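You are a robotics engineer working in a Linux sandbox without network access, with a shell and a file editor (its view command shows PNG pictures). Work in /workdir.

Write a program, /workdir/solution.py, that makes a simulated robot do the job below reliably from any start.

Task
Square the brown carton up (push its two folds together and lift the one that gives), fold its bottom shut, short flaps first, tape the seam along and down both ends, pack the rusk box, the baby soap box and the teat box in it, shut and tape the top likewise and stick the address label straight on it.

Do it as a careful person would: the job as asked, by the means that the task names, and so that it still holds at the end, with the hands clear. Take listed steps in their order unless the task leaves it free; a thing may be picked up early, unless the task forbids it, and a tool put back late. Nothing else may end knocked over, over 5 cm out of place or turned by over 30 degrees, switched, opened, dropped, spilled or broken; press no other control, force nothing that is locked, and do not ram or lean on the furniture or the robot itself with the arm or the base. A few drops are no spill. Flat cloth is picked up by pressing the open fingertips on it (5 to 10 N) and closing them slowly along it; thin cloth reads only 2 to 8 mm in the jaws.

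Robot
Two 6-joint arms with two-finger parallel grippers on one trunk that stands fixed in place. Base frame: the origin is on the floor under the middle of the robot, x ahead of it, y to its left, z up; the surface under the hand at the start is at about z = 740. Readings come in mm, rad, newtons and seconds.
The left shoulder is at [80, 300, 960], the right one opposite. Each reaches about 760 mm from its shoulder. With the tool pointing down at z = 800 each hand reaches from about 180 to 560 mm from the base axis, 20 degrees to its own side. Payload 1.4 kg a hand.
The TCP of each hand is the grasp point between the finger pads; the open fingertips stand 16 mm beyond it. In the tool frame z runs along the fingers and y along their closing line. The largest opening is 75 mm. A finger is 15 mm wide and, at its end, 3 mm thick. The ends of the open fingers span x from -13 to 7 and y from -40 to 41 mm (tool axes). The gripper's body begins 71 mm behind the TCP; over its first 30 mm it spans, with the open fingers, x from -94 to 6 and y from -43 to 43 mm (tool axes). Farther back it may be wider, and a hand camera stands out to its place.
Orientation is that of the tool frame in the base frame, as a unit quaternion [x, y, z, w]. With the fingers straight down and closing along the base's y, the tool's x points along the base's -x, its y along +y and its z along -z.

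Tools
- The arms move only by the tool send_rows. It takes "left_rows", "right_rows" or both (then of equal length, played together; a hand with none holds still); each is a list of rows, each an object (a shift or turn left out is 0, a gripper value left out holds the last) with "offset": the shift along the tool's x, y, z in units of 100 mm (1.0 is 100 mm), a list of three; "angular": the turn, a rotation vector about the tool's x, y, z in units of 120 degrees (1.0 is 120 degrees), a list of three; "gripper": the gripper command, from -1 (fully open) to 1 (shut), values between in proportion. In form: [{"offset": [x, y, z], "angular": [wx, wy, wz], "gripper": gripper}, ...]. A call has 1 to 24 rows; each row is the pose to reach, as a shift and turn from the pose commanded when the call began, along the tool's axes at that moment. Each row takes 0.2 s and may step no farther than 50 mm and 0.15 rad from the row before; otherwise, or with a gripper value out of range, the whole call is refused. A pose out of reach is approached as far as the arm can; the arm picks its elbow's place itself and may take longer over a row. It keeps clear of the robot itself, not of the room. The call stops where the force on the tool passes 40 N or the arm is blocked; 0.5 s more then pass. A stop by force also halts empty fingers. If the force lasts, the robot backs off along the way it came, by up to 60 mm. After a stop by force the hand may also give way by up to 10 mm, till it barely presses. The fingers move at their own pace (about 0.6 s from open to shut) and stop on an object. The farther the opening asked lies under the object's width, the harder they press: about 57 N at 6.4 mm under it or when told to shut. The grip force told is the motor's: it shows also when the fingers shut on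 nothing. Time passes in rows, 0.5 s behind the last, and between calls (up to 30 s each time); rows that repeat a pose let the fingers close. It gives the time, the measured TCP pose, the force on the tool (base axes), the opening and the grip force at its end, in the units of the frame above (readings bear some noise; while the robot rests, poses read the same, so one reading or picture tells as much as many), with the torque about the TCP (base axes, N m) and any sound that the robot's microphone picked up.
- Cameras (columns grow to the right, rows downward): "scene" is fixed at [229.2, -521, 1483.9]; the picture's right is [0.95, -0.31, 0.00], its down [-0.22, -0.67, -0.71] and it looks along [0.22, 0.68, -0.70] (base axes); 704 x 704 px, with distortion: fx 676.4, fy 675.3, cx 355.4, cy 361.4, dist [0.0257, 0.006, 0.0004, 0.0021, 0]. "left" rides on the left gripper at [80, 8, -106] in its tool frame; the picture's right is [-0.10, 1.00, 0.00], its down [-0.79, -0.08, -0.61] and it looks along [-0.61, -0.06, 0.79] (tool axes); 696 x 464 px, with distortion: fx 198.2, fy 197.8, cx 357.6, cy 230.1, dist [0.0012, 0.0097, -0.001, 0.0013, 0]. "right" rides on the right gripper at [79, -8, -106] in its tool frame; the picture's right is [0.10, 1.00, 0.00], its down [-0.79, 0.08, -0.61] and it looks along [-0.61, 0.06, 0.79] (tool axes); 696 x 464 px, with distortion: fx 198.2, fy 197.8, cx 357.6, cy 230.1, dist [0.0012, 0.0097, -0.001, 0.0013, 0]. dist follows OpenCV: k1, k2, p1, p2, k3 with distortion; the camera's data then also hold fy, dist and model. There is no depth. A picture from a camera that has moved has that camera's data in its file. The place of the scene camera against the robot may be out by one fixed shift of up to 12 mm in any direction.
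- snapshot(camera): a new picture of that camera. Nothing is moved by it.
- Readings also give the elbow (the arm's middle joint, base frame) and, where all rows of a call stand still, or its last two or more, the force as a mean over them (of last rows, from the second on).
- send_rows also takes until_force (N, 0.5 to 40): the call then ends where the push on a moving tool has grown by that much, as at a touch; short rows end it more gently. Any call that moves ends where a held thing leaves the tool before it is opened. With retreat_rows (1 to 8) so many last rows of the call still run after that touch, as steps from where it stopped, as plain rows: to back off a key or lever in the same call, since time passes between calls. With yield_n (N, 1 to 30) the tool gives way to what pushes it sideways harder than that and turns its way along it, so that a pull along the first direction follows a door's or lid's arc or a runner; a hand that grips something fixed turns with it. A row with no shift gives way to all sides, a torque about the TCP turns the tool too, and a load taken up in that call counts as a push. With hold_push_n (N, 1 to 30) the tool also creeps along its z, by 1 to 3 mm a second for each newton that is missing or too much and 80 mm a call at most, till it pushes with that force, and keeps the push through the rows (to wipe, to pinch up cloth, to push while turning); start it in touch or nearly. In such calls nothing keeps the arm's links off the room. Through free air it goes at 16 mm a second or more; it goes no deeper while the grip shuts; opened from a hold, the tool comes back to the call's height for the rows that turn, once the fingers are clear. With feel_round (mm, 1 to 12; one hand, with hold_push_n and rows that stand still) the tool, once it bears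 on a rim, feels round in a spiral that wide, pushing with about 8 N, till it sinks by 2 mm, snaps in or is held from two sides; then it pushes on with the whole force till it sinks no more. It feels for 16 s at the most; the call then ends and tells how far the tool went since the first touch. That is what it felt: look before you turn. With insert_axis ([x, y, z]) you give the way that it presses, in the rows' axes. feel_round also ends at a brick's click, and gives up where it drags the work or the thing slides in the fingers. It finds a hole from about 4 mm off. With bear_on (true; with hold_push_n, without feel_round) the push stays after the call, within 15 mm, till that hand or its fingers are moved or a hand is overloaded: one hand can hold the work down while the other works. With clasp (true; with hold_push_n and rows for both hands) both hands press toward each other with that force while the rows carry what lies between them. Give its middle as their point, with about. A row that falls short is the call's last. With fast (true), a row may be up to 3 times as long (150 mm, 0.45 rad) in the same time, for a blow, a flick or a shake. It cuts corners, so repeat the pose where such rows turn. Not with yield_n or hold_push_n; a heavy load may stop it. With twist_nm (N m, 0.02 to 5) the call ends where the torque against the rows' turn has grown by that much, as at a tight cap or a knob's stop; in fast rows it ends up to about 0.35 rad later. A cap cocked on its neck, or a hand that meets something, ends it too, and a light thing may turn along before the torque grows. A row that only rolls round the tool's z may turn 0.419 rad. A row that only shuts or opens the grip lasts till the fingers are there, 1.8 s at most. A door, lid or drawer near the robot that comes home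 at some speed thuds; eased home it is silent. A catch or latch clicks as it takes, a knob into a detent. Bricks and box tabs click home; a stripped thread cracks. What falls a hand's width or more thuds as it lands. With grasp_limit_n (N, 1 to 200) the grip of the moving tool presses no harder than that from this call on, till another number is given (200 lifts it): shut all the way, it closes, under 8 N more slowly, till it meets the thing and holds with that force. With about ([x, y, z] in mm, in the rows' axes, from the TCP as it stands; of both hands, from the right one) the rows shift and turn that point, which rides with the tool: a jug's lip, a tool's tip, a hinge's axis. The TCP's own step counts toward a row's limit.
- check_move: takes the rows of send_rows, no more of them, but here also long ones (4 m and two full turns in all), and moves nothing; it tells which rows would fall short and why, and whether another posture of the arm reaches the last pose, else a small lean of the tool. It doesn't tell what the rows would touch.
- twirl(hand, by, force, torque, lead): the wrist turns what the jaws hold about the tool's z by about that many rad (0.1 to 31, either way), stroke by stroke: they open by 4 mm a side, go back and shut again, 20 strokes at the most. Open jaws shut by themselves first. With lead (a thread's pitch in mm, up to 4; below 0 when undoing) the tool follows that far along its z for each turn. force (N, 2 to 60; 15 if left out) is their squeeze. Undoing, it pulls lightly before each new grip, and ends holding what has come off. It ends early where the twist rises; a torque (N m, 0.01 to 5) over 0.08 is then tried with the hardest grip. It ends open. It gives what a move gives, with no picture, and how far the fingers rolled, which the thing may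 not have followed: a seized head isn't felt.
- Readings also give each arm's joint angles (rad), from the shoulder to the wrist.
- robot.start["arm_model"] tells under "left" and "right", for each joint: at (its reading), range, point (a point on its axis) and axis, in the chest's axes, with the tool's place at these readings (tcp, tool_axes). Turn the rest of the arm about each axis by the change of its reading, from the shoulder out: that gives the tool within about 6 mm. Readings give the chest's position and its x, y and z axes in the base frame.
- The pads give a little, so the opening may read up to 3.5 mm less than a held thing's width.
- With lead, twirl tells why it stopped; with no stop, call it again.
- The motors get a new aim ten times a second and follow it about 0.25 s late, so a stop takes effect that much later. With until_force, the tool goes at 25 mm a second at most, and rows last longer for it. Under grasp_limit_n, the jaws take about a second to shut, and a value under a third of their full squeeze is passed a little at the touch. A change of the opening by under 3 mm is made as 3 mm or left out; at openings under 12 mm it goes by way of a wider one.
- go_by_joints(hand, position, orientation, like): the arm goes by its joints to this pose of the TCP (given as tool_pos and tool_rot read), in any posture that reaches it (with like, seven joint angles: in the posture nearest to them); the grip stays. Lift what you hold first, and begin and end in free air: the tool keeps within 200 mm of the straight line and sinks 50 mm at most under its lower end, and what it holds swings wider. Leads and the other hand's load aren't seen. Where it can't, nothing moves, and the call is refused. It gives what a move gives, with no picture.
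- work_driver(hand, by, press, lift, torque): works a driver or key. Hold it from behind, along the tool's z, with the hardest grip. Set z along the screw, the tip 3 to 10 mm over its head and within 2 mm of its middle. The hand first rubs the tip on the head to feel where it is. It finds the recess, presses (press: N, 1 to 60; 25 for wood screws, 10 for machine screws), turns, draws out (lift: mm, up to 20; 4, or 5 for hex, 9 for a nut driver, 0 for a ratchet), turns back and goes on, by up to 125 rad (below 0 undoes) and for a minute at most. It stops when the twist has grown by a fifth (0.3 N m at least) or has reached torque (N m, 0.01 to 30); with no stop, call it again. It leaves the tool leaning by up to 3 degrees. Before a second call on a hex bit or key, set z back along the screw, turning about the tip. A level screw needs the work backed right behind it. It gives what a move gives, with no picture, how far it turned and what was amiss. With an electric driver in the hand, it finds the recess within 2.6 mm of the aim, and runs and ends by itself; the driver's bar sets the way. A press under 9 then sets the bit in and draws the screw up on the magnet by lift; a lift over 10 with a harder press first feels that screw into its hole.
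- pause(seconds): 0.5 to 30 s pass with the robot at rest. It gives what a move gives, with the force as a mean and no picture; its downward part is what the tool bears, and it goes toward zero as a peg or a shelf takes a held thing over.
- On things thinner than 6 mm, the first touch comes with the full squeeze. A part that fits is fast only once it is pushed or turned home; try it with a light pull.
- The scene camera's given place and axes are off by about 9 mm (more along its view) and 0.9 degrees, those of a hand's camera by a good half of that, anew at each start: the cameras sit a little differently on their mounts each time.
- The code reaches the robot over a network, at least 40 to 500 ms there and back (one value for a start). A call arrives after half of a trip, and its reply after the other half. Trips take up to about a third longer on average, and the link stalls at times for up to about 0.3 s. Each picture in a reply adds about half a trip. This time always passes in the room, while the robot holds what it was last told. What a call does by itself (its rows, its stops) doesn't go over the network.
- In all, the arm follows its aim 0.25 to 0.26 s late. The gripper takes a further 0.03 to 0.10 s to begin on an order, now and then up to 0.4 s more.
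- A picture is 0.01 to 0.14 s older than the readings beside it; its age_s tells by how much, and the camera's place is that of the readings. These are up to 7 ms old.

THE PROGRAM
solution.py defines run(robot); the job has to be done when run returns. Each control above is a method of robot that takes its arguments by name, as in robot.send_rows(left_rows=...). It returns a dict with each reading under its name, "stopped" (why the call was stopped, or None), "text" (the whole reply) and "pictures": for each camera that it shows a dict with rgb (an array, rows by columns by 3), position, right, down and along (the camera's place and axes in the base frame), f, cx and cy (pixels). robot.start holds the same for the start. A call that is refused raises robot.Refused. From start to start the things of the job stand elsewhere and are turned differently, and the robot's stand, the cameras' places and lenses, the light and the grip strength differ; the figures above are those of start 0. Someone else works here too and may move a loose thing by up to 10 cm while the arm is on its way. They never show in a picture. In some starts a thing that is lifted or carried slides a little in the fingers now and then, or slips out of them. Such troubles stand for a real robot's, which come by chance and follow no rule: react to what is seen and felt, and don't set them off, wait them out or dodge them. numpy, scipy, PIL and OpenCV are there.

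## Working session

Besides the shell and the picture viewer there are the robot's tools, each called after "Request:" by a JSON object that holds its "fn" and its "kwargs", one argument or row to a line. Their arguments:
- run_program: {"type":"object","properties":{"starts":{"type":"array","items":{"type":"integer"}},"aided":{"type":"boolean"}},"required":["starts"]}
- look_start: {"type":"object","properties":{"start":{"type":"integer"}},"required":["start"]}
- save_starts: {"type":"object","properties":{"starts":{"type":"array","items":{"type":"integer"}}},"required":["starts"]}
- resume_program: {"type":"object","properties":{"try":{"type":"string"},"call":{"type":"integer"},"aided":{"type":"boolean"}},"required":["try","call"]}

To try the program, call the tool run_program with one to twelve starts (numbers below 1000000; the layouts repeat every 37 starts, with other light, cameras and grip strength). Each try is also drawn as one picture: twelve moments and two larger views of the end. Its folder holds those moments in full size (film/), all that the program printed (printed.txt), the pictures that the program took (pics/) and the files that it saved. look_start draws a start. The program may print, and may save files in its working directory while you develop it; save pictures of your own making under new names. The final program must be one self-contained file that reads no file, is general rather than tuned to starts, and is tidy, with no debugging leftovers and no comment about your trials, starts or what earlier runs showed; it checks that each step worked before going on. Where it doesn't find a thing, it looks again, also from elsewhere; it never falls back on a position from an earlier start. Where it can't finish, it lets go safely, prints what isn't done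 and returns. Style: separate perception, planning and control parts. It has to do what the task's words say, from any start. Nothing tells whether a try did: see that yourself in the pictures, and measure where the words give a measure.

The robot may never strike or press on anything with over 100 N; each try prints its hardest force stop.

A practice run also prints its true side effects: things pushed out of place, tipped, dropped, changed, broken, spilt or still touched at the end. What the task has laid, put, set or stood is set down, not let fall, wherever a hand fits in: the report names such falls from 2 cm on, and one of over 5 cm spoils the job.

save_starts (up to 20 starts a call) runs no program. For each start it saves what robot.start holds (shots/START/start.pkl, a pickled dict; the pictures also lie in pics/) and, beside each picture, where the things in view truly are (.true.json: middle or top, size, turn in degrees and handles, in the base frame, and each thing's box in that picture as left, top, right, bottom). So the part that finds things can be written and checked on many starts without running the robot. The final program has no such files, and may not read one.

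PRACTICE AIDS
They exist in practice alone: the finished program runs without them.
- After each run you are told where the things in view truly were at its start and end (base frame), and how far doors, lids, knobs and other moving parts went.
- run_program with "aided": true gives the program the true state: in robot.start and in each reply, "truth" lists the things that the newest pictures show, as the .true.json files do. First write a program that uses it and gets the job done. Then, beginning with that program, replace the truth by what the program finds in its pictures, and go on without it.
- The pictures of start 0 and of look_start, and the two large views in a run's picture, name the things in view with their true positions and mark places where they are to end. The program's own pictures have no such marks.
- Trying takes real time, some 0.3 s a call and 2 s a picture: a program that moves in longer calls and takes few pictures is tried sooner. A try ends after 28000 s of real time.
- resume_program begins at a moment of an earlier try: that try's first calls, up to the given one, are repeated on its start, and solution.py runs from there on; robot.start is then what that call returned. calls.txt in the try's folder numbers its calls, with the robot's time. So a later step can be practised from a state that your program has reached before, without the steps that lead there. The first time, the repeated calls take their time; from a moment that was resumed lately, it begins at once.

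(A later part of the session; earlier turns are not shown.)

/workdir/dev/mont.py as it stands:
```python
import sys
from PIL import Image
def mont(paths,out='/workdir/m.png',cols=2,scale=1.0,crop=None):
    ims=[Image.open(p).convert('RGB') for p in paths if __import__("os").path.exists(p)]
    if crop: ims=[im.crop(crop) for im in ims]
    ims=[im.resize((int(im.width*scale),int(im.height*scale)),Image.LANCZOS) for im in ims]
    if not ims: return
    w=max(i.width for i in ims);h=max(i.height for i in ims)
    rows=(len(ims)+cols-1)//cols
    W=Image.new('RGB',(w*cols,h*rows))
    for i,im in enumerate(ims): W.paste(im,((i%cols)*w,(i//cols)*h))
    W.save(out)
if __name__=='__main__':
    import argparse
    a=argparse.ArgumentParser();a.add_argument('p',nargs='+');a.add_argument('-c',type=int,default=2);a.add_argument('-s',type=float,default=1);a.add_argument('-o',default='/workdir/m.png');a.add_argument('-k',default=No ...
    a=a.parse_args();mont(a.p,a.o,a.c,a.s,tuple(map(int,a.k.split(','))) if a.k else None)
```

```bash
cd /workdir; cat src/d_control.py src/f_poses.py src/g_job.py
```

```text
# ----------------------------------------------------------------- control

MOST_WIND_UP = np.array([6, 6, 5, 2.2, 2.2, 1.0]) / JOINT_STIFFNESS


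class Arms:
    """Moves both arms by poses in the base frame and keeps their readings."""

    def __init__(self, robot, room):
        self.robot, self.room = robot, room
        self.read, self.opening, self.force, self.heard = {}, {}, {}, []
        self.take(robot.start)
        self.aim = dict(self.read)
        self.bias = {hand: np.zeros(6) for hand in HANDS}
        self.load = {hand: np.zeros((0, 4)) for hand in HANDS}

    def take(self, reply):
        for hand in HANDS:
            if hand + "_tool_pos" in reply:
                self.read[hand] = pose(reply[hand + "_tool_pos"], Rotation.from_quat(reply[hand + "_tool_rot"]).as_matrix())
                self.opening[hand] = reply[hand + "_width"]
                self.force[hand] = np.array(reply[hand + "_contact_force"])
        self.heard += [line for line in reply.get("text", "").split("\n") if line.startswith("heard")]
        return reply

    def rows(self, hand, path, opening):
        rows = []
        for T in path:
            step = inv(self.aim[hand]) @ T
            rows.append({"offset": (step[:3, 3] / 100).tolist(), "angular": (rotvec(step[:3, :3]) / np.radians(120)).tolist()})
            if opening is not None:
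                rows[-1]["gripper"] = float(np.clip(1 - opening / 37.5, -1, 1))
        return rows

    def play(self, paths, jaws=None, **options):
        """Sends each hand through its poses, one row each."""
        count = max(map(len, paths.values()))
        paths = {hand: list(path) + [path[-1]] * (count - len(path)) for hand, path in paths.items()}
        for hand, path in paths.items():
            if min(leeway(hand, T) for T in path) < 0:
                raise Trouble(f"out of the {hand} arm's reach")
        for i in range(0, count, 24):
            rows = {hand + "_rows": self.rows(hand, path[i:i + 24], (jaws or {}).get(hand)) for hand, path in paths.items()}
            reply = self.take(self.robot.send_rows(**rows, **options))
            for hand, path in paths.items():
                self.aim[hand] = self.read[hand] if reply["stopped"] else path[i:i + 24][-1]
            if reply["stopped"]:
                raise Trouble(reply["stopped"])

    def lines(self, goals, step=25, turn=0.12, jaws=None, **options):
        """Straight moves of one hand or both through their lists of poses."""
        goals = {hand: [self.aim[hand]] + (way if isinstance(way, list) else [way]) for hand, way in goals.items()}
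        paths = {hand: [] for hand in goals}
        for i in range(1, max(map(len, goals.values()))):
            legs = {hand: (way[min(i, len(way)) - 1], way[min(i, len(way) - 1)]) for hand, way in goals.items()}
            count = 1 + int(max(max(np.divide(gap(*leg), (step, turn))) for leg in legs.values()))
            for hand, leg in legs.items():
                paths[hand] += [between(*leg, (k + 1) / count) for k in range(count)]
        self.play(paths, jaws, **options)

    def line(self, hand, way, jaws=None, **options):
        self.lines({hand: way}, jaws={hand: jaws}, **options)

    def grip(self, hand, opening, **options):
        self.play({hand: [self.aim[hand]]}, {hand: opening}, **options)

    def clearance(self, hand, opening=0, ignore=()):
        other = OTHER[hand]
        balls = {h: np.vstack([hand_balls(max(self.opening[h], opening * (h == hand))), self.load[h]]) for h in HANDS}
        blocks = {name: b for name, b in self.room.blocks().items() if name not in ignore}
        return Clearance(hand, balls[hand], blocks, arm_balls(other, joints(other, self.read[other]), balls[other]))

    def travel(self, hand, T, jaws=None, step=40, turn=0.14):
        """Takes a hand to a pose through free air, round whatever is in the way."""
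        if leeway(hand, T) < 0:
            raise Trouble(f"out of the {hand} arm's reach")
        if max(np.divide(gap(self.aim[hand], T), (1, 0.01))) < 1:
            return
        way = plan_path(self.clearance(hand, jaws or 0), joints(hand, self.aim[hand]), joints(hand, T))
        path = []
        for a, b in zip(way, way[1:]):
            probe = tool_pose(hand, np.linspace(a, b, 11))
            count = 1 + int(10 * max(max(np.divide(gap(A, B), (step, turn))) for A, B in zip(probe, probe[1:])))
            path += [*tool_pose(hand, np.linspace(a, b, count + 1)), tool_pose(hand, b)][1:]
        self.bias[hand] = np.zeros(6)
        self.play({hand: path[:-1]}, {hand: jaws})

    def leaning(self, hand, T, loads=()):
        """The aim that puts the soft arm at T while it exerts the loads."""
        q = joints(hand, T)
        if leeway(hand, T) < 0:
            raise Trouble(f"out of the {hand} arm's reach")
        return tool_pose(hand, q + np.clip(wind_up(hand, q, loads) + self.bias[hand], -MOST_WIND_UP, MOST_WIND_UP))

    def servo(self, goals, loads=None, within=4.0, tries=3, step=6, turn=0.06, jaws=None):
        """Moves to the goals under the expected loads and makes up for what the joints give way."""
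        for _ in range(tries):
            self.lines({hand: self.leaning(hand, T, (loads or {}).get(hand, ())) for hand, T in goals.items()}, step, turn, jaws)
            for hand, T in goals.items():
                error = joints(hand, T) - joints(hand, self.read[hand])
                self.bias[hand] = np.clip(self.bias[hand] + 0.7 * error, -MOST_WIND_UP, MOST_WIND_UP)
            miss = max(np.linalg.norm(tip_of(T) - tip_of(self.read[hand])) for hand, T in goals.items())
            if miss < within:
                break
        return miss

    def push(self, hand):
        """The force that the fingertips exert, reckoned from how far the joints trail their aims."""
        q = joints(hand, self.read[hand])
        weight = 1 / np.array([1, 1, 1, 0.15, 0.15, 0.15])
        torque = (joints(hand, self.aim[hand]) - q) * JOINT_STIFFNESS
        return np.linalg.lstsq(jacobian(hand, q, tip_of(self.read[hand])) * weight[:, None], torque * weight, rcond=None)[0]

    def picture(self, camera):
        return self.take(self.robot.snapshot(camera=camera))["pictures"][camera]
# ------------------------------------------- planning: where the hands go

WORK_SPOT, WORK_HEADING = (435.0, -45.0), 138.0
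TOP = HALF_HEIGHT + CARD
END = HALF_LENGTH + CARD


def carton_pose(place, yaw, on_flaps):
    """The carton's frame when its near short wall faces yaw; it stands on open flaps or a shut end."""
    return pose((*place, TABLE + HALF_HEIGHT + (FLAP if on_flaps else 2 * CARD)), rot(Z, yaw - 180))


def facing(C):
    return heading(-C[:3, 0]) % 360


def flap_pinch(C, side, deg, slant, along, out, turn):
    """Jaws round a flap, the fingers in its plane and slanted toward its x."""
    z = X * sind(slant) - Y * cosd(slant)
    return flap_frame(C, side, deg) @ put((along, out, 0), frame(z, turn * np.cross(Z, z)))


def near_flap_pinch(C, deg=0):
    return flap_pinch(C, "near long", deg, 40, 0, 50, -1)


def steadying_pinch(C, deg):
    return flap_pinch(C, "far short", deg, 35, -10, 52, -1)


def far_flap_pinch(C, deg):
    return flap_pinch(C, "far long", deg, -72, 88, 56, 1)


def flap_push(C, side, deg, lean, along):
    """Shut fingers on a flap: their slanted back on its free edge at first, then their tips on its face."""
    n = C[:3, :3] @ SIDES[side]
    R = frame(n * sind(lean) - Z * cosd(lean), n)
    F = flap_frame(C, side, deg)
    if deg < 45 + lean:
        return put(app(F, (along, FLAP, CARD / 2)), R, (-21, 0, 3))
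    return put(app(F, (along, PUSH_RADIUS, CARD / 2)), R, (np.interp(deg - lean, (80, 130), (-8, 6)), 0, 16))


PUSH_RADIUS = 57.0


def near_short_push(C, deg):
    return flap_push(C, "near short", deg, np.interp(deg, (0, 45, 90, 135, 165), (-7, -12, -20, -26, -15)), 0)


def far_short_push(C, deg):
    point = app(flap_frame(C, "far short", deg), (0, PUSH_RADIUS, np.interp(deg, (0, 60), (8, 3))))
    return put(point, aimed(28, facing(C) - 82, 15))


def near_long_push(C, deg):
    return flap_push(C, "near long", deg, np.interp(deg, (0, 45, 90), (-10, -15, -25)), 20)


def flap_load(C, side, deg, T):
    """What the fingers exert to hold a flap at deg against its crease."""
    moment = (230 if "short" in side else 340) * np.interp(deg, (-10, 20, 90, 160), (0, 0.85, 1, 1.2))
    return [(-flap_frame(C, side, max(deg, 30))[:3, 2] * moment / PUSH_RADIUS, tip_of(T))]


def seam_hold(C, height=0, across=0):
    """Open fingertips on both long flaps, near the end where the tape will finish."""
    return put(app(C, (-60, across, TOP + height)), aimed(40, facing(C) - 180), (7, 0, 16))


def side_hold(C, height=0):
    """Shut fingertips on the far long flap, out of the tape gun's way."""
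    return put(app(C, (-80, 60, TOP + height)), aimed(55, -90, -45))


# The tape gun's frame: x toward its nose, z along the roller.
GUN_SIZE, GUN_WEIGHT, GUN_CENTRE = (307, 125, 58), 3.8, np.array([30.0, 0, 0])
ROLLER, ROLLER_RADIUS = np.array([141.5, -50.5, 0]), 12.0
GUN_CARRY_GRIP = pose((-72, -17, -7), down(0))
GUN_WORK_GRIP = pose((-34, -17, -7), down(180))
GUN_REST = pose((400, -440, TABLE + 29), rot(Z, -95))


def gun_balls(grip):
    balls = [(x, -17, 0, 17) for x in np.linspace(-137, -20, 6)] + [(*ROLLER[:2], z, 12) for z in (-14, 0, 14)]
    for z in (-27, 27):
        balls += [(*(np.array([38, 11, z]) + 52 * toward(deg)), 0) for deg in range(0, 360, 30)]
        balls += [(38, 11, z, 0), (130, -25, z, 0), (90, -40, z, 0)]
    balls = np.array(balls + [(-40, -25, -27, 0), (-40, 15, -27, 0)], float)
    return np.c_[app(inv(grip), balls[:, :3]), balls[:, 3]]


def gun_at(C, x, z, nose):
    """The gun with its roller's middle at x, z over the seam; nose is its angle from straight down."""
    R = frame(-C[:3, 1], -Z * cosd(nose) - C[:3, 0] * sind(nose))
    return put(app(C, (x, 0, z)), R, ROLLER)
# ---------------------------------------------------- the steps of the job

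class Job:
    def __init__(self, robot):
        self.room = Room()
        self.arms = Arms(robot, self.room)
        self.eyes = Eyes(self.arms)

    def carry(self, goal):
        """Moves the standing carton by its near long flap."""
        arms, carton = self.arms, self.room.carton
        start, end = near_flap_pinch(carton.pose), near_flap_pinch(goal)
        arms.travel(LEFT, raised(start, 50), jaws=50)
        arms.line(LEFT, start, step=12)
        arms.grip(LEFT, 0)
        arms.line(LEFT, [raised(start, 6), raised(end, 6), end], step=12, turn=0.07)
        arms.grip(LEFT, 50)
        arms.line(LEFT, raised(end, 50), step=15)
        carton.pose = goal
        note(self, "carried")
        self.eyes.find_carton(carton)

    def pinch(self, hand, T, opening=50):
        """Takes a flap between the jaws."""
        self.arms.travel(hand, backed(T, 50), jaws=opening)
        self.arms.line(hand, T, step=12)
        self.arms.grip(hand, 0)
        if not DRY and not -1 < self.arms.opening[hand] < 6:
            raise Trouble("the jaws did not get the flap")

    def push_flap(self, hand, side, push, angles, held_at):
        """One hand pushes a flap over while the other steadies the carton by its pinch."""
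        arms, C = self.arms, self.room.carton.pose
        for deg in angles:
            T = push(C, deg)
            (force, _), = load = flap_load(C, side, deg, T)
            miss = arms.servo({hand: T, OTHER[hand]: held_at}, {hand: load, OTHER[hand]: [(-force * (1, 1, 0), tip_of(held_at))]}, tries=2)
            note(self, f"{side} {deg} miss {miss:.0f}", deg == angles[-1] and side.replace(" ", "_"))
            if miss > 15:
                raise Trouble(f"the {side} flap does not give")
        self.room.carton.flaps[side] = min(deg, 90)

    def fold_short_flaps(self):
        arms, carton = self.arms, self.room.carton
        C, far_end = carton.squared_about("near short"), carton.squared_about("far short")
        arms.travel(LEFT, near_short_push(C, -15), jaws=0)
        self.pinch(RIGHT, steadying_pinch(far_end, 0))
        arms.line(RIGHT, steadying_pinch(far_end, 10), turn=0.08)
        carton.pose, carton.skew = C, 0.0
        note(self, "pinched")
        self.push_flap(LEFT, "near short", near_short_push, (16,), steadying_pinch(far_end, 10))
        self.push_flap(LEFT, "near short", near_short_push, (18, 40, 65, 90, 125, 163), steadying_pinch(C, 10))
        arms.line(LEFT, [near_short_push(C, deg) for deg in (140, 115, 90, 60)], step=12, turn=0.1)
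        self.pinch(LEFT, far_flap_pinch(C, 0))
        note(self, "pinched")
        arms.line(RIGHT, steadying_pinch(C, 3), jaws=45)
        arms.line(RIGHT, backed(steadying_pinch(C, 3), 45))
        arms.travel(RIGHT, far_short_push(C, -15), jaws=0)
        self.push_flap(RIGHT, "far short", far_short_push, (15, 35, 60, 92), far_flap_pinch(C, 0))

    def fold_long_flaps(self):
        arms, carton = self.arms, self.room.carton
        C = carton.pose
        arms.bias[LEFT] *= 0
        arms.line(LEFT, [far_flap_pinch(C, deg) for deg in (15, 30, 45, 58)], turn=0.08)
        note(self, "A58", "A58")
        T = far_short_push(C, 92)
        arms.line(RIGHT, [raised(T, 12), moved(T, Z * 45 - C[:3, 1] * 15), moved(T, Z * 100 - C[:3, 1] * 25)], step=12)
        arms.line(LEFT, far_flap_pinch(C, 72), turn=0.08)
        carton.flaps["far long"] = 72
        note(self, "A72")
        arms.travel(RIGHT, near_long_push(C, -15))
        self.push_flap(RIGHT, "near long", near_long_push, (15, 35, 60, 88), far_flap_pinch(C, 72))
        arms.line(LEFT, [far_flap_pinch(C, deg) for deg in (55, 38)], turn=0.08)
        arms.grip(LEFT, 25)
        arms.line(LEFT, backed(far_flap_pinch(C, 38), 60), step=15)
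        carton.flaps.update({"near long": 88, "far long": 42})
        note(self, "A free")
        arms.travel(LEFT, seam_hold(C, 80, 6), jaws=75)
        for height, across, force in ((30, 6, 4), (0, 0, 9)):
            T = seam_hold(C, height, across)
            arms.line(LEFT, arms.leaning(LEFT, T, [(-Z * force, tip_of(T))]), step=6)
        note(self, "landed", "land")
        arms.line(LEFT, arms.leaning(LEFT, T, [(-Z * 14, tip_of(T))]), jaws=66, step=6)
        arms.line(RIGHT, raised(near_long_push(C, 88), 60), step=15)
        carton.flaps.update({"near long": 90, "far long": 90})
        note(self, "held", "held")
```

```bash
cd /workdir; cat dev/harness.py; cat dev/last.sh
```

```text
# ---- development harness (not part of the final program)
import os, sys, pickle, builtins, traceback
DRY = os.getcwd().startswith('/tmp/dry')
np.set_printoptions(precision=1, suppress=True, linewidth=200)
LOG = open('log.txt', 'w')
def log(*a): builtins.print(*a, file=LOG, flush=True)
def ints(v): return str(np.round(v).astype(int).tolist()).replace(' ', '')
class Spy:
    def __init__(s, robot, n): s.r = robot; s.n = n; s.start = s.last = robot.start; s.Refused = robot.Refused; s.truth = {}; s.keep(robot.start)
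    def keep(s, r):
        s.last = r; s.t = r.get('t', s.__dict__.get('t', 0))
        s.now = {t['name'].replace('brown carton ', ''): t for t in r.get('truth') or []}
        for k, t in s.now.items(): s.truth[k] = dict(t, t=s.t)
        return r
    def __getattr__(s, name):
        def call(**k):
            s.n += 1
            return s.keep(getattr(s.r, name)(**k))
        return call
def shot(job, cam, name):
    p = job.arms.picture(cam); a = job.arms
    if not DRY:
        pickle.dump(dict(p, read=dict(a.read), opening=dict(a.opening), truth=a.robot.now), open(name + '.pkl', 'wb')); cv2.imwrite(name + '.png', p['rgb'][:, :, ::-1])
    return p
def true_carton(T, guess):
    if not ('left wall' in T and 'right wall' in T):
        c = T.get('brown carton')
        if not c: return None
        d = toward(c['yaw']); d = d * np.sign(d @ guess[:3, 0]); n = np.cross(Z, d); m = np.array(c['centre'])
        return pose(m + n * 76.75 * np.sign(n @ (guess[:3, 3] - m)), frame(Z, d))
    a, c = [np.array(T[k]['centre']) for k in ('left wall', 'right wall')]; d = toward(T['brown carton']['yaw']) if 'brown carton' in T else unit((c - a) * [1, 1, 0])
    return pose((a + c) / 2, frame(Z, d * np.sign(d @ guess[:3, 0])))
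def note(job, tag='', snap=None, cam='scene'):
    a = job.arms; s = a.robot
    if snap: shot(job, cam, snap)
    T = s.now; ab = lambda k: ''.join(w[0] for w in k.split()[:2]); out = []
    if DRY: T = {}
    for h in HANDS:
        F = a.push(h); e = tip_of(a.read[h]) - tip_of(a.aim[h])
        if np.linalg.norm(e) > 3: out.append(f'{h[0].upper()}e{ints(e)}F{ints(F)}')
    out += [f'w{a.opening[h]:.1f}' for h in HANDS if 'pinch' in str(tag)]
    out += [f"{ab(k)}={T[k]['now']:.0f}" for k in sorted(T) if ('flap' in k and abs(T[k]['now']) > 3) or k == 'left wall']
    c = T.get('brown carton')
    if c and job.room.carton and c['tilt'] > 60:
        C = job.room.carton.pose; D = true_carton(T, C)
        out.append(f"d{ints(app(inv(C), D[:3, 3]))} {wrap(facing(D) - facing(C)):.1f}deg t{c['tilt']}")
    elif c: out.append(f"{ints(c['centre'])} y{c['yaw']:.0f} t{c['tilt']}")
    log(f'[{s.t:.0f}] {tag}', *out, *a.heard[getattr(a, 'told', 0):]); a.told = len(a.heard)
class TruthEyes:
    def __init__(s, arms): s.arms = arms
    def find_carton(s, carton):
        if DRY: return
        for cam in ('scene', 'left', 'right'):
            s.arms.picture(cam); T = s.arms.robot.now
            if 'left wall' in T and 'right wall' in T: break
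        D = true_carton(T, carton.pose); D[2, 3] = carton.pose[2, 3]; carton.pose = D; carton.skew = (90 - T['left wall']['now']) * (1 if carton.other_end_open else -1)
    def thing(s, name, cam, guess=None):
        if DRY and guess is not None: return guess
        s.arms.picture(cam); t = s.arms.robot.truth[name]
        return pose(t['centre'], rot(Z, t['yaw']))
Eyes = globals().get('Eyes', TruthEyes)
def state_of(job):
    d = {k: v for k, v in job.__dict__.items() if k not in ('room', 'arms', 'eyes')}
    return dict(job=d, things=job.room.things, carton=job.room.carton and job.room.carton.__dict__, aim=job.arms.aim, bias=job.arms.bias, load=job.arms.load)
def mark(job, name):
    n = job.arms.robot.n; log(f'== {name}: call {n} t {job.arms.robot.t:.0f}')
    pickle.dump(state_of(job), open(f'state_{n}.pkl', 'wb'))
def begin(robot, run=None, call=0):
    job = Job(Spy(robot, call))
    f = f'/workdir/runs/{run}/state_{call}.pkl'
    if run and os.path.exists(f):
        st = pickle.load(open(f, 'rb')); job.__dict__.update(st['job']); job.room.things = st['things']
        if st['carton']: job.room.carton = Carton(None, 0); job.room.carton.__dict__.update(st['carton'])
        job.arms.aim, job.arms.bias, job.arms.load = st['aim'], st['bias'], st['load']
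    elif run:
        for t, c in pickle.load(open(f'/workdir/runs/{run}/cmds.pkl', 'rb')):
            if t <= job.arms.robot.t + .05: job.arms.aim = dict(c)
    if DRY:
        if run: job.arms.robot.r.T = dict(job.arms.aim); job.arms.read = dict(job.arms.aim)
        play = job.arms.play
        def checked(paths, jaws=None, **k):
            a = job.arms; n = max(map(len, paths.values())); w = {}; m = 9; keep = dict(a.read)
            for i in range(n):
                a.read.update({h: p[min(i, len(p) - 1)] for h, p in paths.items()})
                for h in paths:
                    op = dict(a.opening)
                    if (jaws or {}).get(h) is not None and i > 2: a.opening[h] = jaws[h]
                    c = a.clearance(h); a.opening = op; m = min(m, leeway(h, a.read[h]))
                    for nm, v in zip(c.names, c(joints(h, a.read[h]))[0]): w[h[0] + ':' + nm] = min(w.get(h[0] + ':' + nm, 99), v)
            a.read = keep; w = {k: round(float(v)) for k, v in w.items() if v < 8}
            if w or m < .06:
                f = sys._getframe()
                while not isinstance(f.f_locals.get('self'), Job) and f.f_code.co_name != 'trial': f = f.f_back
                log(f'  ! {f.f_code.co_name}:{f.f_lineno} m{m:.2f} {w}')
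            return play(paths, jaws, **k)
        job.arms.play = checked
    return job
def things6(job):
    for k, c, size, yaw in (('rusk', (286, 178, 760), (125, 55, 40), -86), ('soap', (391, 177, 756), (85, 55, 32), -88), ('teat', (388, 361, 760), (90, 48, 40), 9), ('feeder', (546, 190, 777), (118, 120, 75), 0), ('label', (520, 190, 815), (114, 76, 1), 0), ('gun', (414, -451, 769), GUN_SIZE, -6)):
        job.room.things[k] = block(pose(c, rot(Z, yaw)), size)
    job.room.things['leaflet'] = block(pose((712, -66, 872), rot(Y, 28)), (6, 420, 300))
def run(robot):
    try: trial(robot)
    except Exception: log(''.join(l for l in traceback.format_exc().splitlines(True) if 'solution.py' in l or not l.startswith(' ')))
#!/bin/bash
rm -f /workdir/m.png; d=$(ls -d /workdir/runs/*/ | sort -V | tail -1); cd $d; echo $d; cat log.txt; cat printed.txt | tail -8
if [ $# -gt 0 ]; then set -- $(eval echo "$@"); python3 /workdir/dev/mont.py "$@"; fi
tail -1 calls.txt | cut -c1-40
```

```bash
cd /workdir; cat runs/049*/log.txt; ls runs/049*
```

```text
[162] pinched Re[-1,2,2]F[2,0,-3] w0.0 w2.6 bb=-15 lw=81 rb=9 d[-2,20,0] 7.7deg t90
[164] near short 16 miss 3 Le[-9,10,1]F[2,-2,-2] Re[5,-4,4]F[0,2,-2] bb=-15 lb=13 lw=81 rb=10 d[0,19,1] 8.7deg t90
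[168] near short 18 miss 4 Le[-7,8,1]F[2,-2,-2] Re[14,2,8]F[-3,0,-1] bb=-15 ft=7 lb=16 lw=89 rb=10 d[3,6,2] -0.3deg t89
[172] near short 40 miss 5 Le[-13,16,-1]F[2,-4,-1] Re[16,2,10]F[-3,1,-2] bb=-15 ft=7 lb=30 lw=89 rb=10 d[6,4,0] -0.3deg t89
[175] near short 65 miss 15 Le[-26,32,-5]F[5,-7,-3] Re[21,-9,10]F[-5,4,-1] bb=-15 lb=38 lw=90 rb=13 d[18,2,0] -2.3deg t90
Traceback (most recent call last):
  File "solution.py", line 750, in run
  File "solution.py", line 756, in trial
  File "solution.py", line 610, in fold_short_flaps
  File "solution.py", line 598, in push_flap
<run_path>.Trouble: the near short flap does not give

calls.txt
film
film.png
log.txt
near_short.pkl
near_short.png
pics
printed.txt
solution.py
```

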